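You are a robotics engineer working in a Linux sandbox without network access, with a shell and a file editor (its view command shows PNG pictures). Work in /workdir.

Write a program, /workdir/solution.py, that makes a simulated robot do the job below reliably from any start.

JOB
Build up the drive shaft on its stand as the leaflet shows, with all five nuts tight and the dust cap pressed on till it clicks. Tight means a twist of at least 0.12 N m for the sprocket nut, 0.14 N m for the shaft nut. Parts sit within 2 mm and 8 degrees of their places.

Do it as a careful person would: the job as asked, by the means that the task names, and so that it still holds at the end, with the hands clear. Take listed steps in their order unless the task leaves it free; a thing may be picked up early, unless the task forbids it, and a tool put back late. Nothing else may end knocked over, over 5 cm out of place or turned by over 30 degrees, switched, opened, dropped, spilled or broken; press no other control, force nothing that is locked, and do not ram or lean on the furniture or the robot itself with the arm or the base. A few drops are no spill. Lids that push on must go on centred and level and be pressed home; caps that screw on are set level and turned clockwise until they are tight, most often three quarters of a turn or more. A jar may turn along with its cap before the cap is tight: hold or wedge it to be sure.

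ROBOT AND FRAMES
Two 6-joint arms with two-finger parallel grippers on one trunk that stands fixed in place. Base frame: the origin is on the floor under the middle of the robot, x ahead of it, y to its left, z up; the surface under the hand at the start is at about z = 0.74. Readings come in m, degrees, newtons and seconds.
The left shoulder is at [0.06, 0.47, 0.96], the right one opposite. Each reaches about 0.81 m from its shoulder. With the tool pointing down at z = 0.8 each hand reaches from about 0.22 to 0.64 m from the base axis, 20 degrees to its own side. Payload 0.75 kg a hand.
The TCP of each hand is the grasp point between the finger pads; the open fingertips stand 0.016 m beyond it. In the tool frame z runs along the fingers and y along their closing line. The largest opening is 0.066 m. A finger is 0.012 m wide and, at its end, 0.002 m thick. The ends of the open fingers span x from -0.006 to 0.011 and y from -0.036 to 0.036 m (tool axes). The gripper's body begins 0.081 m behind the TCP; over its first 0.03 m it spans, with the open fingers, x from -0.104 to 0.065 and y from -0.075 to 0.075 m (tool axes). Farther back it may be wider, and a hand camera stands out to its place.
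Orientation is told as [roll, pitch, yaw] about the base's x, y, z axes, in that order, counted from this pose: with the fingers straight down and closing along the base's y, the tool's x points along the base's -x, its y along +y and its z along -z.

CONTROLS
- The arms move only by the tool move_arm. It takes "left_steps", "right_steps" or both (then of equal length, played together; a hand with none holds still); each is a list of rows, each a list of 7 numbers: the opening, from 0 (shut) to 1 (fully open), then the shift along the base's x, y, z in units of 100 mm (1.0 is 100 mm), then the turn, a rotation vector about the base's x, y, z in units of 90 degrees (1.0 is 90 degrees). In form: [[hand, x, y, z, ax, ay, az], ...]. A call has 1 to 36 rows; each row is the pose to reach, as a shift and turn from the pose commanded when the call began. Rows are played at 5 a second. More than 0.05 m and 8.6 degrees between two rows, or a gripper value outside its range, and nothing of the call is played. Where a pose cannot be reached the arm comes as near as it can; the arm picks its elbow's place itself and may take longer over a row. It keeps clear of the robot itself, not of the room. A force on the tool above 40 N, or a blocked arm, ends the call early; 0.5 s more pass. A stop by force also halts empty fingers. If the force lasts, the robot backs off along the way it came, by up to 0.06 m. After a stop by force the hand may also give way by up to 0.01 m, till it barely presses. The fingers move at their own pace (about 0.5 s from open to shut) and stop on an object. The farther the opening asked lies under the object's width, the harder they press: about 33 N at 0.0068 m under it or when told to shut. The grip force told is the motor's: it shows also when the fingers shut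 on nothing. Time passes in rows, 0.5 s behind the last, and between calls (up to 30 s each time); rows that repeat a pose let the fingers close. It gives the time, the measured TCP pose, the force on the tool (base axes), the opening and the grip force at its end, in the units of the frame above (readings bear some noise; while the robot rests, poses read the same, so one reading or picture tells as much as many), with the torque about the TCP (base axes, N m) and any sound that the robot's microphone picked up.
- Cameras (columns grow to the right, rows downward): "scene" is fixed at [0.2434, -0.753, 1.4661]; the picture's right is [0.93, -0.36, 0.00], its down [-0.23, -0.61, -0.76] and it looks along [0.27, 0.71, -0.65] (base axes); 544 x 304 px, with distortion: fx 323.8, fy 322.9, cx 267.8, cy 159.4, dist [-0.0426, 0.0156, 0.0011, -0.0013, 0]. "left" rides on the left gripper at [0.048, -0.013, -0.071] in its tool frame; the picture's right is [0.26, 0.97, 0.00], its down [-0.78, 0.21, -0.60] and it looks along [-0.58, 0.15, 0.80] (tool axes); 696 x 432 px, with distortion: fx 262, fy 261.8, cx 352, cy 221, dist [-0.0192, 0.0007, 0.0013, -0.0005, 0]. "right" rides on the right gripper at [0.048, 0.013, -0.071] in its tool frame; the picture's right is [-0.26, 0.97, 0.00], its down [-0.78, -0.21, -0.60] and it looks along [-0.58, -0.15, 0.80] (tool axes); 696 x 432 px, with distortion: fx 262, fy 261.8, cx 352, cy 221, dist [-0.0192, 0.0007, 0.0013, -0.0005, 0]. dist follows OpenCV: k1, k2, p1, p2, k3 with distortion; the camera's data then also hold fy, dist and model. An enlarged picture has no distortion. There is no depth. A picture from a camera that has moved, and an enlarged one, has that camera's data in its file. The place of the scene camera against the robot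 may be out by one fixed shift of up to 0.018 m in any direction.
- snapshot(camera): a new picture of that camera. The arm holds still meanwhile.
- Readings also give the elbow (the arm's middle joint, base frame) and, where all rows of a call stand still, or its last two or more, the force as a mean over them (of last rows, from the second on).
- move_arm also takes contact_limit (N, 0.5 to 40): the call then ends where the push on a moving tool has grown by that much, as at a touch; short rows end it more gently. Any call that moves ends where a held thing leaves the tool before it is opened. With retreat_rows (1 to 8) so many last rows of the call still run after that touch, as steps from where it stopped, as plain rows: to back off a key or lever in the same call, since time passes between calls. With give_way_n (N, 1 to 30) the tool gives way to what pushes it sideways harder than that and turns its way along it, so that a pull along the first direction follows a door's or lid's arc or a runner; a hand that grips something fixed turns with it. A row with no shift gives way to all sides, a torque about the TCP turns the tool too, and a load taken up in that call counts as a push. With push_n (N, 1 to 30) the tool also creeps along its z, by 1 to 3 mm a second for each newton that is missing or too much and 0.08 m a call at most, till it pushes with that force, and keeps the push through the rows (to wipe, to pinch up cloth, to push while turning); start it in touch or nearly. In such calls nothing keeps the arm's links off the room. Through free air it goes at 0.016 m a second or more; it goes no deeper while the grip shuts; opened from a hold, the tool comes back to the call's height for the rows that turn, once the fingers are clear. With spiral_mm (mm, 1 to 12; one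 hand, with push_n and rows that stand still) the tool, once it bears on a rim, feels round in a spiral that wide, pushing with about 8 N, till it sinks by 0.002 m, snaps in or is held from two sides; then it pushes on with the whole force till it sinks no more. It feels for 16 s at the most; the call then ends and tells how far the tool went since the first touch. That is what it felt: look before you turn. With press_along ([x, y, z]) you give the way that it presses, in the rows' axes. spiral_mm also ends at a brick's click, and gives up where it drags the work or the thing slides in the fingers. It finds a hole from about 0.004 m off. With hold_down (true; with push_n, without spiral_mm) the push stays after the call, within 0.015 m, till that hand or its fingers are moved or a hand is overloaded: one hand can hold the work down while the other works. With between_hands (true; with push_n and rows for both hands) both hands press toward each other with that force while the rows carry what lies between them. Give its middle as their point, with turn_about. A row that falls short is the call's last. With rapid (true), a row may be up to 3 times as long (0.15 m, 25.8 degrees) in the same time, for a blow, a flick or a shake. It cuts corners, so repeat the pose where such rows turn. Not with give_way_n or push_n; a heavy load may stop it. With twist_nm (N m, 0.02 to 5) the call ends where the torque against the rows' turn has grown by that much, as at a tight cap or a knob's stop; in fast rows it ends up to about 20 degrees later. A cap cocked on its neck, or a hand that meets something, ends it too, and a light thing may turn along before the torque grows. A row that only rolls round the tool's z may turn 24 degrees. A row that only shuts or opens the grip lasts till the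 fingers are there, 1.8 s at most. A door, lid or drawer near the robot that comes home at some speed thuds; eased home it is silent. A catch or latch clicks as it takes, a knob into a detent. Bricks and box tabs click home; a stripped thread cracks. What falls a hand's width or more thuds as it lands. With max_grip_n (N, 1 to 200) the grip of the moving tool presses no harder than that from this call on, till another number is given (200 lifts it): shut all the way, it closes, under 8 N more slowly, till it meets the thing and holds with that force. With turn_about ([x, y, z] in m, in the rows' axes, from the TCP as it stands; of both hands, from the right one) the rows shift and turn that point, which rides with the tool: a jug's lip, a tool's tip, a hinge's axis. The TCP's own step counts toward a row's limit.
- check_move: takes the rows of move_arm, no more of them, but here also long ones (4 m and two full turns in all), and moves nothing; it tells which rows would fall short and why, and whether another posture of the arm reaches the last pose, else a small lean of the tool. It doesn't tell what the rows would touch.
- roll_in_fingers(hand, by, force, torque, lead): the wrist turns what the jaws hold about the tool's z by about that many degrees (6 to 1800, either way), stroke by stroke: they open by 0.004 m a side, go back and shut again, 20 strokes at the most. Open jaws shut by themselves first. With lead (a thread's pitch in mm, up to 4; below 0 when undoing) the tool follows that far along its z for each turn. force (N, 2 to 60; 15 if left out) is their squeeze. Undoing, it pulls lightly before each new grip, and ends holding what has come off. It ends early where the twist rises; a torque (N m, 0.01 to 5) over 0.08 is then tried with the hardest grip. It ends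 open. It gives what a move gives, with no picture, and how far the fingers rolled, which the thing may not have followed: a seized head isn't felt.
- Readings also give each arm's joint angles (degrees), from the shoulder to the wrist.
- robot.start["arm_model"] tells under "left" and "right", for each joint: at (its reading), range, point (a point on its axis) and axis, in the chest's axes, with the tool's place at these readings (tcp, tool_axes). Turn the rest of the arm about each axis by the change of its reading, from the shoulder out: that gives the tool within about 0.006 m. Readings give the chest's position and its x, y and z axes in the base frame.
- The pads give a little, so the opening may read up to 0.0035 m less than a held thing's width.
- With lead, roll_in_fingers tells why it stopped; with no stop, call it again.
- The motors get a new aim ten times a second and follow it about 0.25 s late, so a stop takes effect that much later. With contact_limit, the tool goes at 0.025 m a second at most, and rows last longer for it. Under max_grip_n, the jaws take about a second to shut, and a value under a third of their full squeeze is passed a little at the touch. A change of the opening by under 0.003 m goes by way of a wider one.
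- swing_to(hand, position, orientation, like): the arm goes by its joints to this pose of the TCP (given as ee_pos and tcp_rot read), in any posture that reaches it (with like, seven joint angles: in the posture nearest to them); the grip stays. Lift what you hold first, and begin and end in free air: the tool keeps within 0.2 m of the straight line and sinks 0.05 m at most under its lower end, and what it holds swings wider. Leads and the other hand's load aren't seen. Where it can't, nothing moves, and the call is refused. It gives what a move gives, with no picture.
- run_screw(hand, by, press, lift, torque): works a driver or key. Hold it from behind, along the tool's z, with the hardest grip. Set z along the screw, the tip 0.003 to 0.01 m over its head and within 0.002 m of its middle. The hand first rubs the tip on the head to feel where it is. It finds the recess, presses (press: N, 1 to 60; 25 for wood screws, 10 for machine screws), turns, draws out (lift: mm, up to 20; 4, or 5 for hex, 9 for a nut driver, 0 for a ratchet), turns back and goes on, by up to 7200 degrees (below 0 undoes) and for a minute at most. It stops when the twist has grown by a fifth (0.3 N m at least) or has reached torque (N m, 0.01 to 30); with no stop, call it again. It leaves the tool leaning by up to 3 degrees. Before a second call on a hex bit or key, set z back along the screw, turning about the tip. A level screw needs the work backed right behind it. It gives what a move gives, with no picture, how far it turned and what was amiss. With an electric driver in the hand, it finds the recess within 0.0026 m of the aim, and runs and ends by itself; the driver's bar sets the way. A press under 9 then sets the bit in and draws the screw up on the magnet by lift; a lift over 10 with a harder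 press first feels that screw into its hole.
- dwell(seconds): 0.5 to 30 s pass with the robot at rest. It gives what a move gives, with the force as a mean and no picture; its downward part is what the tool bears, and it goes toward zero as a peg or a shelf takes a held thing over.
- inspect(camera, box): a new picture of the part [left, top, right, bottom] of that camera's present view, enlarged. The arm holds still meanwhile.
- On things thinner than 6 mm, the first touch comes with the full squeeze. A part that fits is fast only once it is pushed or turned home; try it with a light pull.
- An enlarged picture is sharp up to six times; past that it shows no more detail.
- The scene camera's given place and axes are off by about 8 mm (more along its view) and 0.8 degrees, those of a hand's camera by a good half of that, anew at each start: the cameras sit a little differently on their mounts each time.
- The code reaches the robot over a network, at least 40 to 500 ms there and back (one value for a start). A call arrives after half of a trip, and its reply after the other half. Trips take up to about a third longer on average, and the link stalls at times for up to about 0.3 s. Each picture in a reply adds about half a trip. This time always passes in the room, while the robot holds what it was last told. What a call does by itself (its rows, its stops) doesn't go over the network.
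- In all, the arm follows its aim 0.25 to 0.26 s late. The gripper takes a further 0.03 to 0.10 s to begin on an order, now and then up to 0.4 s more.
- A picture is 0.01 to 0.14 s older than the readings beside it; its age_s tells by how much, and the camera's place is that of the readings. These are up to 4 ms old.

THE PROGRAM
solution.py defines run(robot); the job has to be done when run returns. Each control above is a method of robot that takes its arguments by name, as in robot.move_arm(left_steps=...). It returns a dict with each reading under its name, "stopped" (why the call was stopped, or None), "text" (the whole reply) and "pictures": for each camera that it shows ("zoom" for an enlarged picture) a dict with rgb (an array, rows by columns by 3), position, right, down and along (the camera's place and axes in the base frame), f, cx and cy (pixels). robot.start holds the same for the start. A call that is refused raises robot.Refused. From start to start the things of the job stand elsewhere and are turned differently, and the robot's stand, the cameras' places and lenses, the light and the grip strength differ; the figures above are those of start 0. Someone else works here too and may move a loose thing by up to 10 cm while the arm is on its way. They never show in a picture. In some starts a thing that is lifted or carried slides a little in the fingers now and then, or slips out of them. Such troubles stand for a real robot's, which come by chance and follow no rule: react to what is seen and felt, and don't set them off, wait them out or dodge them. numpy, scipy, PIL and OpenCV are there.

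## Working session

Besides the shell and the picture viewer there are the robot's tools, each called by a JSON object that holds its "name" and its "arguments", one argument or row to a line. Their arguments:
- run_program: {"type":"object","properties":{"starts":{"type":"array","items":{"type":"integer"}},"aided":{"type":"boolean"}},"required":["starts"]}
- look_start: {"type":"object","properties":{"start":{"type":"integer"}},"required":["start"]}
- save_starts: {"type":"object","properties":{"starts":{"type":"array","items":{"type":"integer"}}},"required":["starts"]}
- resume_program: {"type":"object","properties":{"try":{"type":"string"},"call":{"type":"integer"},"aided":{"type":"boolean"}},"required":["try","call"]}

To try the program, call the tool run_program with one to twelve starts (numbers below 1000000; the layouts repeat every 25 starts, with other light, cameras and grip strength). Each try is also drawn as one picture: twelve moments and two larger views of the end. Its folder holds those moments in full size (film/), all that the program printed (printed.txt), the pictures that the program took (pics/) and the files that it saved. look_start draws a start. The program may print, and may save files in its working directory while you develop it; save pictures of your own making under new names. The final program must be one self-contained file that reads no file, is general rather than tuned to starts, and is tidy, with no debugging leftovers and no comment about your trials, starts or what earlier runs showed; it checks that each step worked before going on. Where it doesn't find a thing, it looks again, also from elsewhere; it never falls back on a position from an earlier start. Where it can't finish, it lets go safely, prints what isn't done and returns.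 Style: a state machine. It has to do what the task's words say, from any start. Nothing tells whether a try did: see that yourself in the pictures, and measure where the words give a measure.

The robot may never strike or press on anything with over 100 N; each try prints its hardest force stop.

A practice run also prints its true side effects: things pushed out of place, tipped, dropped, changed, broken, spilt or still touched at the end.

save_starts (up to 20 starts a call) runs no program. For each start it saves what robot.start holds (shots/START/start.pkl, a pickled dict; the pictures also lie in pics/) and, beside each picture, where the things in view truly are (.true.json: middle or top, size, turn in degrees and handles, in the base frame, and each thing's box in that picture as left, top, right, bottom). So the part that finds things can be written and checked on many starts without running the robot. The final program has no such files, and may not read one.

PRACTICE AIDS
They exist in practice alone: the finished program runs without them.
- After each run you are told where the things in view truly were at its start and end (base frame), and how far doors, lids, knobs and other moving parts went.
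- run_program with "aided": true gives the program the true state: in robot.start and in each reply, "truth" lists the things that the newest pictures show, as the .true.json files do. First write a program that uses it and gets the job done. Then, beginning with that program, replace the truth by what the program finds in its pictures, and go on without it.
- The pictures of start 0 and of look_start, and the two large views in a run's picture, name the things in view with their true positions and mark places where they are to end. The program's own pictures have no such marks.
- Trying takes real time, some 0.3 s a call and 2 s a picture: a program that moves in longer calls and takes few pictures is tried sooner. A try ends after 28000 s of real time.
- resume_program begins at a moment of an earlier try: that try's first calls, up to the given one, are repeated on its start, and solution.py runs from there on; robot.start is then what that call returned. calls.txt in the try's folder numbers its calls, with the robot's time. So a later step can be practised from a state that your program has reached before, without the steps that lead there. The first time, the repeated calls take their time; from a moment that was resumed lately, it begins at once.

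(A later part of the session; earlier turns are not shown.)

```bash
    return norm(change[:3]) < 4.5 * MM and norm(change[3:]) < 9 * DEG and take.crowding(cell.space()) < math.inf


def close_on(arm, part, hand, grip):
    """Brings the open fingers to their place at a part and closes them."""
    arm.move(drawn_back(hand, 1 * MM), learn=False)
    note("down", difference(arm.T, hand) * U, arm.force)  # dev
    if arm.above(hand) > 5.5 * MM:
        raise Trouble(f"the fingers do not get down beside the {part.kind.name}")
    arm.settle(hand, (1.0, 2.0, 1.2))
    note("settled", difference(arm.T, hand) * U)  # dev
    arm.set_gap(part.kind.width - 12 * MM)
    note("closed", arm.gap * 1e3, arm.squeeze, difference(arm.T, hand) * U)  # dev
    if not grips(arm, part.kind):
        raise Trouble(f"the fingers have missed the {part.kind.name}")
    arm.held, arm.hold, arm.strength, part.mounted = part, inv(grip), arm.squeeze, False


def take_up(cell, take):
    arm, hand = take.arm, take.hand
    close_on(arm, take.part, hand, take.grip)
    arm.move(drawn_back(hand))
    measure_hold(cell, arm, *[inv(take.approach)] * (take.width > take.part.kind.width_at(0.0)))


def measure_hold(cell, arm, *guesses):
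    """Looks how the held part sits in the fingers."""
    kind = arm.held.kind
    if not grips(arm, kind):
        raise Trouble(f"the {kind.name} has slipped from the fingers")
    view = arm.look((arm.T @ arm.hold @ kind.middle)[:3, 3], kind.radius + 14 * MM)
    hand = view.frame.T
    T = hand @ arm.hold
    more = [turned_about(shifted(T, slid * MM * hand[:3, 2]), hand[:3, 3], swung * DEG * hand[:3, 1])
            for slid, swung in ((3, 0), (0, -13), (0, 13), (7, 0), (4, -25), (4, 25))]
    found, score = best_fit(kind, [T, *(hand @ hold for hold in guesses)], more, view, [],
                            1.8 * MM, 4 * DEG, None, kind.hexagonal)
    note("hold", score, difference(inv(hand) @ found @ kind.middle, arm.hold @ kind.middle) * U, arm.gap * 1e3, judge(cell, kind, found))  # dev
    show("hold", view, kind, found, score)  # dev
    if score < SEEN:
        raise Trouble(f"the {kind.name} is not seen in the fingers")
    arm.hold = inv(hand) @ (unspun(found, T) if kind.hexagonal else found)
    return view  # dev


def place_on_mat(cell, arm, seat):
    """Where the held part can be put down as it sits in the fingers: its pose when let go, and at rest."""
    part, space = arm.held, cell.space()
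    take = Take(arm, part, np.eye(4), inv(arm.hold), arm.gap + 1 * MM, 4 * MM)
    options = [(cost + effort + 4 * lying, poses) for lying in (False, True)[:1 + part.kind.tall]
               for cost, spot in free_spots(cell, part, arm, seat) for effort, poses in stagings(space, take, spot, lying)]
    if not options:
        raise Trouble(f"there is no place to put the {part.kind.name} down")
    return min(options, key=lambda option: option[0])[1]


def put_down(cell, arm, seat, poses=None):
    """Leaves the held part on the mat, in the planned poses if the way it sits in the fingers allows."""
    def feasible():
        hand, gaps = poses[0] @ inv(arm.hold), (arm.gap + 9 * MM, arm.gap)
        return strain_along(arm, [hand, drawn_back(hand)]) + crowding(cell.space(), arm, shifted(hand, MM * UP), gaps) < math.inf

    part = arm.held
    poses = poses if poses and feasible() else place_on_mat(cell, arm, seat)
    cell.travel(arm, drawn_back(poses[0] @ inv(arm.hold)))
    measure_hold(cell, arm)
    if not feasible():
        raise Trouble(f"the {part.kind.name} has shifted in the fingers")
    hand = poses[0] @ inv(arm.hold)
    arm.move(shifted(hand, 4 * MM * UP))
    arm.move(hand, learn=False)
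    note("set", difference(arm.T, hand) * U, arm.force)  # dev
    if arm.above(hand) > 4 * MM:
        raise Trouble(f"the {part.kind.name} does not get down to the mat")
    part.T, part.shunned, part.vetted = shifted(poses[1], (arm.T - hand)[:3, 3] * [1, 1, 0]), [], True
    arm.held = None
    arm.set_gap(arm.gap + 11 * MM)
    arm.move(drawn_back(hand))
EOF
cat > src/o_mount.py <<'EOF'


# ----------------------------------------------------------------------------
# Mounting a part on the stand
# ----------------------------------------------------------------------------

LEDGES = np.array([163, 144, 82]) * MM + MAT_TOP
SIDESTEPS = [np.zeros(3)] + [2 * MM * along(a * DEG) for a in (0, 180, 60, 240, 120, 300)]


class Caught(Trouble):
    """A part has come to rest on an edge above its seat."""


def fit_group(view, group, hiding, centre, shift, spins):
    """Fits shapes that move as one and stay level (shape, pose, matched): the agreement and their displacement."""
    results = []
    for spin in spins:
        frame = Frame(pose(None, centre), shift, 0.1 * DEG, 6 * DEG, 0.7 * MM)
        frame.T = frame.T @ pose(turn_z(spin * DEG))
        bodies = [Body(shape, frame, shifted(T, -centre), matched) for shape, T, matched in group] + hiding
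        fit([view], bodies, np.geomspace(2 * shift, 0.6 * MM, 7))
        marks = np.array([agreement([view], body, bodies, 0.3 * MM) for body in bodies if body.matched])
        results.append((marks.prod(1).sum() / (marks[:, 1].sum() + 5), frame.T @ pose(None, -centre)))
    return max(results, key=lambda result: result[0])


def move_stand(cell, shift, spin, parts):
    """Notes that the stand has slid, and that these parts have turned about its axis."""
    for part in cell.parts:
        if part.mounted:
            part.T = shifted(turned_about(part.T, cell.stand.point(0), spin * UP * (part in parts)), shift)
    cell.stand.T = shifted(cell.stand.T, shift)


def sight_sprocket(cell, arm, view, without):
    """Notes how the sprocket and its hub have turned or slid; returns by how much they still seem out of place."""
    wheel = [cell.mounted(kind) for kind in (SPROCKET_HUB, SPROCKET)]
    if None in wheel or without in wheel:
        return np.zeros(3)
    others = [part for part in cell.parts if part.mounted and part is not without and part not in wheel]
    group = [(part.kind.shape, part.T, part in wheel) for part in wheel + others] + [(SHAFT, cell.stand.T, False)]
    hiding = [Body(without.kind.shape, Frame(arm.T @ arm.hold if arm.held else without.T), None, False, 1.5 * MM)]
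    centre = cell.stand.point(0.145)
    score, moved = fit_group(view, group, hiding, centre, 1.5 * MM, (0, -5, 5))
    shift = carry(moved, centre) - centre
    note("wheel", score, shift * 1e3, heading(moved[:, 0]) / DEG)  # dev
    show("wheel", view, SPROCKET, moved @ wheel[1].T, score)  # dev
    if score < SEEN:
        raise Trouble("the sprocket is not seen in its place")
    slid = shift * [1, 1, 0] * (norm(shift[:2]) > 2 * MM)
    move_stand(cell, slid, heading(moved[:, 0]), wheel + [part for part in others if part.kind is SPROCKET_NUT])
    return shift - slid


def find_stand_again(cell, arm):
    """Looks at the stand from the side and notes where it is now."""
    stand, space = cell.stand, cell.space()
    for gauging in GAUGING:
        T = gauging_pose(arm, stand, *gauging)
        q = arm.model.joints_for(T)
        if q is None or min(space.room(arm, q, arm.gap)) < 0.03:
            continue
        cell.travel(arm, T)
        view, stack = arm.look(stand.point(0.07), 0.125), [part for part in cell.parts if part.mounted]
        group = [(PLATE, stand.T, True), (SHAFT, stand.T, False), *((part.kind.shape, part.T, False) for part in stack)]
        hiding = [Body(part.kind.shape, Frame(part.T), None, False) for part in cell.at_rest() if not part.mounted]
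        score, moved = max((fit_group(view, group, hiding, stand.point(0), shift, spins)
                            for shift, spins in ((2 * MM, (0,)), (12 * MM, (0, -10, 10, -20)))), key=lambda result: result[0])
        shift, spin = (carry(moved, stand.point(0)) - stand.point(0)) * [1, 1, 0], heading(moved[:, 0])
        note("stand again", score, shift * 1e3, spin / DEG)  # dev
        if score > SEEN:
            if norm(shift) > 1.5 * MM or abs(spin) > 1.5 * DEG:
                move_stand(cell, shift, spin, stack)
                stand.T = stand.T @ pose(turn_z(spin))
            return
    raise Trouble("the stand is not seen in its place")


def lower(arm, seat, T, drop):
    """Slides the held part down to drop above T, and feels at each ledge that it has got past."""
    goal = T @ inv(arm.hold)
    heights = [height for height in LEDGES - T[2, 3] if drop + 5 * MM < height < arm.above(goal) - 5 * MM]
    for height in heights + [drop + 0.5 * MM]:
        arm.move(shifted(goal, height * UP), 0.007, learn=False)
        note("lower", height * 1e3, difference(arm.T, shifted(goal, height * UP)) * U, arm.force)  # dev
        caught = arm.above(goal)
        if caught > height + 3.5 * MM:
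            goal = ease_in(arm, seat, goal, caught)
            arm.move(shifted(goal, height * UP), 0.007, learn=False)
            if arm.above(goal) > height + 3.5 * MM:
                raise Caught(f"the {seat.kind.name} sticks on its way down")
    return goal


def ease_in(arm, seat, goal, caught):
    """Bears on a part that has caught and turns it to and fro till it sinks; returns the hand's new goal."""
    for angle in (0, 2.5, 5, 7.5, -2.5, -5, -7.5) if seat.keyed else (0, 6, -6):
        turned = turned_about(goal, seat.T[:3, 3], angle * DEG * UP)
        arm.move(shifted(turned, (caught - 9 * MM) * UP), learn=False)
        note("ease", angle, (arm.above(goal) - caught) * 1e3, arm.force)  # dev
        if arm.above(goal) < caught - 2.5 * MM:
            return turned
    raise Caught(f"the {seat.kind.name} has caught on an edge")


def start_thread(arm, seat, goal):
    """Presses the held nut lightly onto its thread and gives it its first turn."""
    pressed = shifted(goal, -6 * MM * UP)
    arm.move(pressed, 0.004, learn=False)
    note("pressed", difference(arm.T, goal) * U, arm.force)  # dev
    if arm.above(goal) > 2.3 * MM:
        raise Caught(f"the {seat.kind.name} does not meet its thread")
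    arm.held.mounted, arm.held = True, None
    turns = [turned_about(pressed, seat.T[:3, 3], -share * seat.twist * UP) for share in eased(seat.twist / (7 * DEG))]
    arm.follow([arm.joints_for(T) for T in turns], learn=False)
    note("turned", difference(arm.T, turns[-1]) * U, arm.force, arm.torque)  # dev
    arm.move(arm.T, learn=False)


def press_cap(arm, goal):
    """Pushes the held cap home; it tells that it is there by its click."""
    for force in (6, 10, 14, 19):
        if not clicked(arm):
            arm.push(force, goal)
            note("push", force, difference(arm.T, goal) * U, arm.force, arm.sounds)  # dev
    arm.push(0, arm.T)
    if not clicked(arm):
        raise Caught("the dust cap does not click")


def clicked(arm):
    """Whether the last thing heard of the cap was that it went home."""
    words = [word for sound in arm.sounds for word in sound.replace(",", " ").split() if word in ("snap", "click", "pop")]
    return bool(words) and words[-1] != "pop"


def let_go(arm, kind):
    arm.held = None
    arm.set_gap(kind.width + (11 if kind.hexagonal else 8) * MM)
    back_off(arm)


def back_off(arm):
    """Draws the open fingers away from what they were at."""
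    for by in (APPROACH, 0.6 * APPROACH, 0.3 * APPROACH):
        if arm.model.joints_for(withdrawn(arm.T, by)) is not None:
            return arm.move(withdrawn(arm.T, by))


def measure_mounted(cell, arm, part, rises=()):
    """Looks at a part on the stand and notes its pose; rises are other heights (mm) at which it may sit."""
    kind = part.kind
    view = arm.look(part.centre, max(kind.radius + 14 * MM, 40 * MM * bool(cell.mounted(SPROCKET))))
    seeming = sight_sprocket(cell, arm, view, part)
    T = shifted(part.T, seeming)
    found, score = best_fit(kind, [T], [shifted(T, rise * MM * UP) for rise in rises], view, cell.scenery(without=part),
                            1.0 * MM, 2.5 * DEG, 1.5 * MM, kind.hexagonal)
    note("mounted", score, difference(found, T) * U, (found[2, 3] - seeming[2] - MAT_TOP) * 1e3, judge(cell, kind, found))  # dev
    show("mounted", view, kind, found, score)  # dev
    if score < SEEN or norm((found - T)[:2, 3]) > 3 * MM:
        raise Trouble(f"the {kind.name} is not seen on its seat")
    part.T = pose(found[:3, :3], [*part.T[:2, 3], found[2, 3] - seeming[2]])
EOF
cat > src/p_screw.py <<'EOF'


# ----------------------------------------------------------------------------
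# Running a nut down. The jaws are the torque wrench: a tight nut wedges them
# apart, which at this squeeze takes over 0.2 N m
# ----------------------------------------------------------------------------

WRENCH_SQUEEZE, WEDGED, DOWN = 22.0, 1.0 * MM, 1.0 * MM


class Wrench:
    """A hand that turns one nut stroke by stroke."""

    def __init__(self, cell, nut, final):
        self.cell, self.nut, self.final, self.pitch = cell, nut, final, THREADS[nut.kind]
        self.strokes = plan_strokes(cell, nut, final)[1]
        if self.strokes is None:
            raise Trouble(f"no arm can turn the {nut.kind.name}")
        self.arm, self.span = self.strokes.arm, self.strokes.span
        self.wide = nut.kind.width + 12 * MM
        self.shut = nut.kind.width - 6.8 * MM * WRENCH_SQUEEZE / max(self.arm.strength, WRENCH_SQUEEZE)
        self.at, self.torques = self.span / 2, []
        note("wrench", self.arm.hand, self.strokes.lean / DEG, self.span / DEG, (self.strokes.lowest - final) * 1e3, self.shut * 1e3)  # dev

    def hand(self, turned):
        return self.strokes.hand(turned, self.nut.T[2, 3])

    def turns_left(self):
        return (self.nut.T[2, 3] - self.final) / self.pitch

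    def come_near(self):
        self.cell.travel(self.arm, withdrawn(self.hand(self.at), 0.6 * APPROACH), self.wide)
        self.look()
        self.arm.move(self.hand(self.at))
        self.arm.settle(self.hand(self.at), (1.2, 1.5, 1.2))

    def look(self):
        self.arm.set_gap(self.wide)
        measure_mounted(self.cell, self.arm, self.nut, (-2, 2, -4, 4))
        self.strokes.axis = self.nut.centre

    def square(self):
        """How far into a stroke the jaws are square to the nut's flats."""
        return (self.strokes.azimuth - heading(self.nut.T[:, 0]) - 30 * DEG + 4 * DEG) % (60 * DEG) - 4 * DEG

    def swing_back(self, to):
        """The rows that open the jaws, take them back along the stroke and close them."""
        rows = [(self.arm.joints_for(self.hand(self.at + share * (to - self.at))), self.wide)
                for share in (0, *eased(abs(to - self.at) / (24 * DEG)))]
        self.at = to
        return rows + [rows[-1], (rows[-1][0], self.shut)]

    def swing_on(self, to, step=24 * DEG):
        """The rows that turn the nut with the closed jaws."""
        rows = []
        for turned in self.at + (to - self.at) * eased((to - self.at) / step):
            sunk = min(self.pitch * (turned - self.at) / (2 * math.pi), max(self.nut.T[2, 3] - self.final, 0))
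            self.nut.T = shifted(self.nut.T, -sunk * UP) @ pose(turn_z(self.at - turned))
            self.at = turned
            rows.append((self.arm.joints_for(self.hand(turned)), self.shut))
        return rows + rows[-1:]

    def spin_down(self, turns):
        """Quick strokes, for no more than so many turns."""
        left, start, rows = 2 * math.pi * turns, self.square(), []
        while left >= self.span - start:
            left -= self.span - start
            rows += self.swing_back(start) + self.swing_on(self.span)
            start = 0.0
            if len(rows) > 20 or left < self.span:
                self.arm.cycle(rows)
                self.torques.append(self.arm.torque[2])
                note("spin", len(rows), left / DEG, self.arm.gap * 1e3, self.arm.squeeze, self.arm.torque[2], self.arm.force, difference(self.arm.T, self.hand(self.at))[:3] * 1e3)  # dev
                rows = []
                if self.arm.gap > self.nut.kind.width + WEDGED:
                    return

    def tighten(self, turns):
        """Short steps, for about so many turns; tells what ended them early: "wedged" jaws or a "stiff" turn."""
        arm, left, start = self.arm, 2 * math.pi * turns, self.square()
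        while left > 0:
            arm.cycle(self.swing_back(start))
            least, count = arm.gap, max(1, round((self.span - start) / (15 * DEG)))
            note("grip", start / DEG, arm.gap * 1e3, arm.squeeze, arm.torque[2])  # dev
            if not grips(arm, self.nut.kind):
                raise Trouble(f"the jaws have missed the {self.nut.kind.name}")
            for turned in np.linspace(start, self.span, count + 1)[1:]:
                arm.follow([q for q, _ in self.swing_on(turned, 12 * DEG)[:-1]], learn=False)
                note("step", turned / DEG, arm.gap * 1e3, arm.squeeze, arm.torque[2], arm.force)  # dev
                if arm.gap > least + WEDGED:
                    return "wedged"
                if self.torques and arm.torque[2] > np.median(self.torques) + 0.3:
                    return "stiff"
                least = min(least, arm.gap)
                self.torques.append(arm.torque[2])
            left, start = left - (self.span - start), 0.0
        return None


def screw_down(cell, nut, final):
    """Runs a started nut down and makes it tight."""
    wrench = Wrench(cell, nut, final)
    wrench.come_near()
    counted, stiff = wrench.turns_left(), 0
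    for _ in range(9):
        seen, ending = wrench.turns_left(), None
        left = seen if seen > counted + 1 else min(seen, counted)
        if left > 1.05:
            wrench.spin_down(min(left - 0.6, 3.05))
        else:
            ending = wrench.tighten(1.0)
        counted = wrench.turns_left() - seen + left
        wrench.look()
        note("round", ending, seen, counted, wrench.turns_left())  # dev
        stiff += ending == "stiff"
        if (ending == "wedged" or ending and stiff > 1) and nut.T[2, 3] < final + DOWN:
            return back_off(wrench.arm)
    raise Trouble(f"the {nut.kind.name} does not get tight")
EOF
cat > src/z_job.py <<'EOF'


# ----------------------------------------------------------------------------
# The state machine: each state does one thing, checks it and names the next
# ----------------------------------------------------------------------------

class Job:
    SETBACKS, SEARCHES = 16, 5

    def __init__(self, robot):
        self.cell, self.troubles = Cell(robot), (Trouble, robot.Refused, ValueError, np.linalg.LinAlgError)
        self.unready, self.ungauged = list(self.cell.arms.values()), list(self.cell.arms.values())
        self.done, self.setbacks, self.searches, self.trouble = 0, 0, 0, None
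        self.last_seen, self.fallen = None, False
        self.seat = self.take = self.staging = self.target = self.goal = None
        self.catches = self.checks = self.looks = 0

    def run(self):
        state = self.calibrate
        while state:
            try:
                enter(self, state)  # dev
                state = state()
            except self.troubles as trouble:
                blame(trouble)  # dev
                self.trouble, self.setbacks = trouble, self.setbacks + 1
                state = self.recover if self.setbacks <= self.SETBACKS else self.finish

    @property
    def arm(self):
        return self.take.arm

    @property
    def part(self):
        return self.take.part

    def calibrate(self):
        """Measures the cameras' mounts and the arms' errors, and finds the stand."""
        while self.unready:
            ready_arm(self.unready[0])
            self.unready.pop(0)
        while self.ungauged:
            gauge_arm(self.cell, self.ungauged[0])
            self.ungauged.pop(0)
        return self.plan

    def search(self):
        """Looks for the parts whose places are not known: first near where one was lost, then all over the table."""
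        cell, twist = self.cell, (0, 12, -12)[self.searches % 3] * DEG
        near, self.last_seen, self.searches = self.last_seen, None, self.searches + 1
        spots = table_spots(cell) if near is None else table_spots(cell, near, 0.14)
        find_parts(cell, survey(cell, spots, twist), spots, self.fallen or self.searches > 2)
        return self.plan

    def plan(self):
        """Chooses the next part to take, and how."""
        cell, self.take = self.cell, None
        if self.done == len(LEAFLET):
            return self.finish
        self.seat, missing = Seat(cell, *LEAFLET[self.done]), cell.missing()
        at_hand = any(part.kind is self.seat.kind and not part.mounted for part in cell.parts)
        if missing and self.searches < (3 if at_hand else self.SEARCHES):
            return self.search
        if not at_hand:
            self.trouble = Trouble(f"no {self.seat.kind.name} is to be found")
            return self.finish
        cost, self.take, *poses = plan_step(cell, self.seat)
        if self.take is None:
            part = next(part for part in cell.parts if part.kind is self.seat.kind and not part.mounted)
            raise Lost(part, False) if self.setbacks % 2 == 0 else Trouble(f"no arm gets at the {part.kind.name}")
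        self.staging, self.catches, self.checks = poses if poses[0] is not None else None, 0, 0
        note("plan", self.part.kind.name, cost, self.arm.hand, self.take.lean / DEG, self.part.centre * 1e3, self.staging and self.staging[1][:3, 3] * 1e3)  # dev
        return self.approach

    def approach(self):
        """Goes over the part and makes sure that it lies as planned for."""
        self.looks += 1
        if confirm_take(self.cell, self.take):
            return self.pick
        if self.looks > 4:
            raise Trouble(f"the {self.part.kind.name} looks different each time")
        return self.plan

    def pick(self):
        self.looks = 0
        take_up(self.cell, self.take)
        return self.stage if self.staging else self.carry

    def stage(self):
        """Puts the part down on the mat, to be taken anew."""
        poses, self.staging = self.staging, None
        put_down(self.cell, self.arm, self.seat, poses)
        return self.plan

    def carry(self):
        """Brings the part over its seat."""
        self.seat = Seat(self.cell, *LEAFLET[self.done])
        cost, self.target, _ = self.seat.best(self.arm, inv(self.arm.hold))
        note("carry", cost)  # dev
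        if cost == math.inf or self.part.kind is not self.seat.kind or self.catches >= len(SIDESTEPS):
            return self.stage
        self.cell.travel(self.arm, shifted(self.target @ inv(self.arm.hold), (self.seat.rise + HOVER) * UP))
        return self.align

    def align(self):
        """Looks at the part and its seat once more, and sets the part just above the tip that it goes over."""
        cell, arm, seeming = self.cell, self.arm, np.zeros(3)
        measure_hold(cell, arm)
        peek(cell, arm, self.seat)  # dev
        if cell.mounted(SPROCKET):
            seeming = sight_sprocket(cell, arm, arm.look(self.seat.T[:3, 3], 45 * MM), self.part)
            self.seat = Seat(cell, *LEAFLET[self.done])
        self.target = pose(self.target[:3, :3], self.seat.T[:3, 3] + seeming + SIDESTEPS[self.catches])
        if self.seat.judge(arm, self.target @ inv(arm.hold))[0] == math.inf:
            raise Trouble(f"the {self.part.kind.name} has shifted in the fingers")
        top = shifted(self.target @ inv(arm.hold), (self.seat.rise + 4 * MM) * UP)
        arm.move(top)
        arm.settle(top, (0.8, 0.8, 2.0))
        note("top", difference(arm.T, top) * U)  # dev
        return self.mount

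    def mount(self):
        """Slides the part onto its seat, starts its thread or presses it home, and lets go."""
        arm, part, seat = self.arm, self.part, self.seat
        drop = seat.judge(arm, self.target @ inv(arm.hold))[1]
        arm.sounds.clear()
        self.goal = lower(arm, seat, self.target, drop)
        part.T = pose((self.goal @ arm.hold)[:3, :3], seat.T[:3, 3])
        if part.kind in THREADS:
            start_thread(arm, seat, self.goal)
        elif part.kind is CAP:
            press_cap(arm, self.goal)
        part.mounted = True
        let_go(arm, part.kind)
        return self.check

    def check(self):
        """Looks whether the part sits on its seat."""
        cell, arm, part = self.cell, self.arm, self.part
        self.checks += 1
        if self.checks > 1:
            find_stand_again(cell, arm)
            self.seat = Seat(cell, *LEAFLET[self.done])
            cell.travel(arm, withdrawn(self.target @ inv(arm.hold), APPROACH + 10 * MM * self.checks))
        if self.checks > 4:
            raise Lost(part, True)
        rises = [rise for rise in (3.5, 7, 11, 15, 20, -3) if rise < self.seat.rise / MM + 2]
        measure_mounted(cell, arm, part, rises)
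        self.checks = 0
        high = part.T[2, 3] - self.seat.T[2, 3]
        if high > (2.5 if part.kind in THREADS else 1.9) * MM or part.kind is CAP and not clicked(arm):
            self.setbacks += 1
            return self.regrip if self.setbacks <= self.SETBACKS else self.finish
        return self.screw if part.kind in THREADS else self.advance

    def regrip(self):
        """Takes hold again of a part that has not reached its seat."""
        arm, part = self.arm, self.part
        place = pose(self.target[:3, :3], part.T[:3, 3])
        hand = unspun(place, self.goal @ arm.hold) @ self.take.grip
        self.cell.travel(arm, withdrawn(hand, 0.6 * APPROACH), part.kind.width + 9 * MM)
        close_on(arm, part, hand, self.take.grip)
        return self.mount

    def screw(self):
        screw_down(self.cell, self.part, self.seat.final)
        return self.advance

    def advance(self):
        """Books the step as done."""
        self.part.T = pose(turn_z(heading(self.part.T[:, 0])), [*self.part.T[:2, 3], self.seat.final])
        self.done, self.setbacks, self.searches, self.fallen = self.done + 1, 0, 0, False
        return self.plan

    def recover(self):
        """Gets the hands free after a trouble, and chooses where to go on."""
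        cell, trouble = self.cell, self.trouble
        if self.ungauged:
            return self.calibrate
        if self.take and not self.part.mounted and not self.arm.held:
            self.part.shunned.append(self.take.hand)
        for arm in cell.arms.values():
            if arm.held and not grips(arm, arm.held.kind):
                arm.held.T = arm.T @ arm.hold
                trouble, arm.held = Lost(arm.held, True), None
        if isinstance(trouble, Lost) and trouble.part in cell.parts:
            cell.parts.remove(trouble.part)
            cell.doubted.append(trouble.part)
            self.last_seen, self.fallen, self.searches, self.take = trouble.part.centre, trouble.fallen, 0, None
        self.catches = min(self.catches + isinstance(trouble, Caught), len(SIDESTEPS))
        for arm in cell.arms.values():
            get_clear(cell, arm)
        if self.take and self.arm.held:
            return self.carry
        return self.check if self.take and self.part.mounted else self.plan

    def finish(self):
        """Leaves nothing in the hands, draws both arms back and says what is left undone."""
        cell = self.cell
        for arm in sorted(cell.arms.values(), key=lambda arm: arm.held is None) if cell.board is not None else ():
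            try:
                if self.done < len(LEAFLET):
                    get_clear(cell, arm)
                if arm.held:
                    put_down(cell, arm, self.seat)
                cell.park(arm)
            except self.troubles as trouble:
                print(f"The {arm.hand} arm could not be cleared: {trouble}.")
        if self.done == len(LEAFLET):
            print("The drive shaft is built up, its five nuts are tight and the dust cap has clicked home.")
        else:
            print(f"Stopped, as {self.trouble}. Not done: {', '.join(step[0].name for step in LEAFLET[self.done:])}.")


def get_clear(cell, arm):
    """Lifts a held part off the stand or the mat; an empty hand opens and draws back."""
    if cell.parked(arm):
        return
    if arm.held:
        part = arm.T @ arm.hold
        on_shaft = norm((part[:3, 3] - cell.stand.point(0))[:2]) < 8 * MM
        rise = MAT_TOP + (SHAFT_TIP + HOVER if on_shaft else 0.04) - part[2, 3]
        arm.move(shifted(arm.T, max(rise, 15 * MM * (not on_shaft)) * UP), 0.01, learn=False)
        return
    if arm.squeeze > 3:
        arm.move(arm.T, learn=False)
        arm.set_gap(arm.gap + 9 * MM)
    if min(cell.space().room(arm, arm.q, arm.gap)) < 0.02:
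        back_off(arm)


def run(robot):
    Job(robot).run()
EOF
cat > dev/mk.sh <<'EOF'
#!/bin/sh
# dev/mk.sh [extra files]: with extras a dev build, without them the final program
cd /workdir
if [ $# -gt 0 ]; then cat src/[a-z]_*.py "$@" > solution.py; else cat src/[a-z]_*.py | grep -v '# dev$' > solution.py; fi
python3 -m py_compile solution.py
EOF
python3 -c "import pyflakes" ; grep -n "heard" runs/028*/printed.txt | head; ls runs | tail -5; ls runs/029_start25 | head -20
```

```text
15:   [345] heard: snap
16:   [345] > heard: snap
22:   [352] heard: pop
23:   [352] > heard: pop
27:   [358] heard: snap
28:   [358] > heard: snap
30:   [360] heard: pop
31:   [360] > heard: pop
33:   [364] heard: snap
34:   [364] > heard: snap
029_start32
029_start33
029_start34
029_start35
029_start36
cal.pkl
calls.txt
film
film.png
log.pkl
pics
printed.txt
solution.py
survey.pklTraceback (most recent call last):
  File "<string>", line 1, in <module>
    import pyflakes
ModuleNotFoundError: No module named 'pyflakes'
```

```bash
cd /workdir; wc -l src/*; ls -a; grep -n "Stopped\|def note\|note(" src/f_arm.py; cat src/z_job.py | head -30
```

```text
   103 src/a_geom.py
   174 src/b_model.py
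   137 src/c_parts.py
   234 src/d_fit.py
   110 src/e_kin.py
   245 src/f_arm.py
    85 src/g_stand.py
   151 src/h_space.py
   181 src/i_cell.py
   326 src/j_plan.py
    58 src/l_survey.py
   216 src/m_find.py
   108 src/n_hands.py
   163 src/o_mount.py
   118 src/p_screw.py
   233 src/z_job.py
  2642 total
.
..
__pycache__
dev
mont.py
pics
runs
shots
solution.py
src
start0
17:class Stopped(Trouble):
27:        self.note(robot.start)
34:    def note(self, reply):
75:            self.note(self.robot.move_arm(**{self.hand + "_steps": rows, **({"rapid": True} if rapid else {})}))
80:                raise Stopped(f"the {self.hand} arm was stopped: {self.reply['stopped']}")


# ----------------------------------------------------------------------------
# The state machine: each state does one thing, checks it and names the next
# ----------------------------------------------------------------------------

class Job:
    SETBACKS, SEARCHES = 16, 5

    def __init__(self, robot):
        self.cell, self.troubles = Cell(robot), (Trouble, robot.Refused, ValueError, np.linalg.LinAlgError)
        self.unready, self.ungauged = list(self.cell.arms.values()), list(self.cell.arms.values())
        self.done, self.setbacks, self.searches, self.trouble = 0, 0, 0, None
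        self.last_seen, self.fallen = None, False
        self.seat = self.take = self.staging = self.target = self.goal = None
        self.catches = self.checks = self.looks = 0

    def run(self):
        state = self.calibrate
        while state:
            try:
                enter(self, state)  # dev
                state = state()
            except self.troubles as trouble:
                blame(trouble)  # dev
                self.trouble, self.setbacks = trouble, self.setbacks + 1
                state = self.recover if self.setbacks <= self.SETBACKS else self.finish

    @property
    def arm(self):
```

```bash
cd /workdir; ls; ls src dev; wc -l src/*; cat dev/mk.sh
```

```text
__pycache__
dev
mont.py
pics
runs
shots
solution.py
src
start0
dev:
base.py
base0.py
calib.py
crop.py
data.py
ed.py
found25.pkl
found26.pkl
found27.pkl
found29.pkl
found30.pkl
found31.pkl
found32.pkl
found33.pkl
found34.pkl
found35.pkl
found36.pkl
gcal.py
lab.py
m7.py
mk.sh
plot.py
t1.py
t10.py
t11.py
t12.py
t13.py
t14.py
t15.py
t9.py
tools.py
truthparts.py
x1.py
x10.py
x11.py
x12.py
x13.py
x14.py
x15.py
x16.py
x2.py
x3.py
x4.py
x5.py
x6.py
x7.py
x8.py
x9.py

src:
a_geom.py
b_model.py
c_parts.py
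d_fit.py
e_kin.py
f_arm.py
g_stand.py
h_space.py
i_cell.py
j_plan.py
l_survey.py
m_find.py
n_hands.py
o_mount.py
p_screw.py
z_job.py
   103 src/a_geom.py
   174 src/b_model.py
   137 src/c_parts.py
   234 src/d_fit.py
   110 src/e_kin.py
   245 src/f_arm.py
    85 src/g_stand.py
   151 src/h_space.py
   181 src/i_cell.py
   326 src/j_plan.py
    58 src/l_survey.py
   216 src/m_find.py
   108 src/n_hands.py
   163 src/o_mount.py
   118 src/p_screw.py
   233 src/z_job.py
  2642 total
#!/bin/sh
# dev/mk.sh [extra files]: with extras a dev build, without them the final program
cd /workdir
if [ $# -gt 0 ]; then cat src/[a-z]_*.py "$@" > solution.py; else cat src/[a-z]_*.py | grep -v '# dev$' > solution.py; fi
python3 -m py_compile solution.py
```

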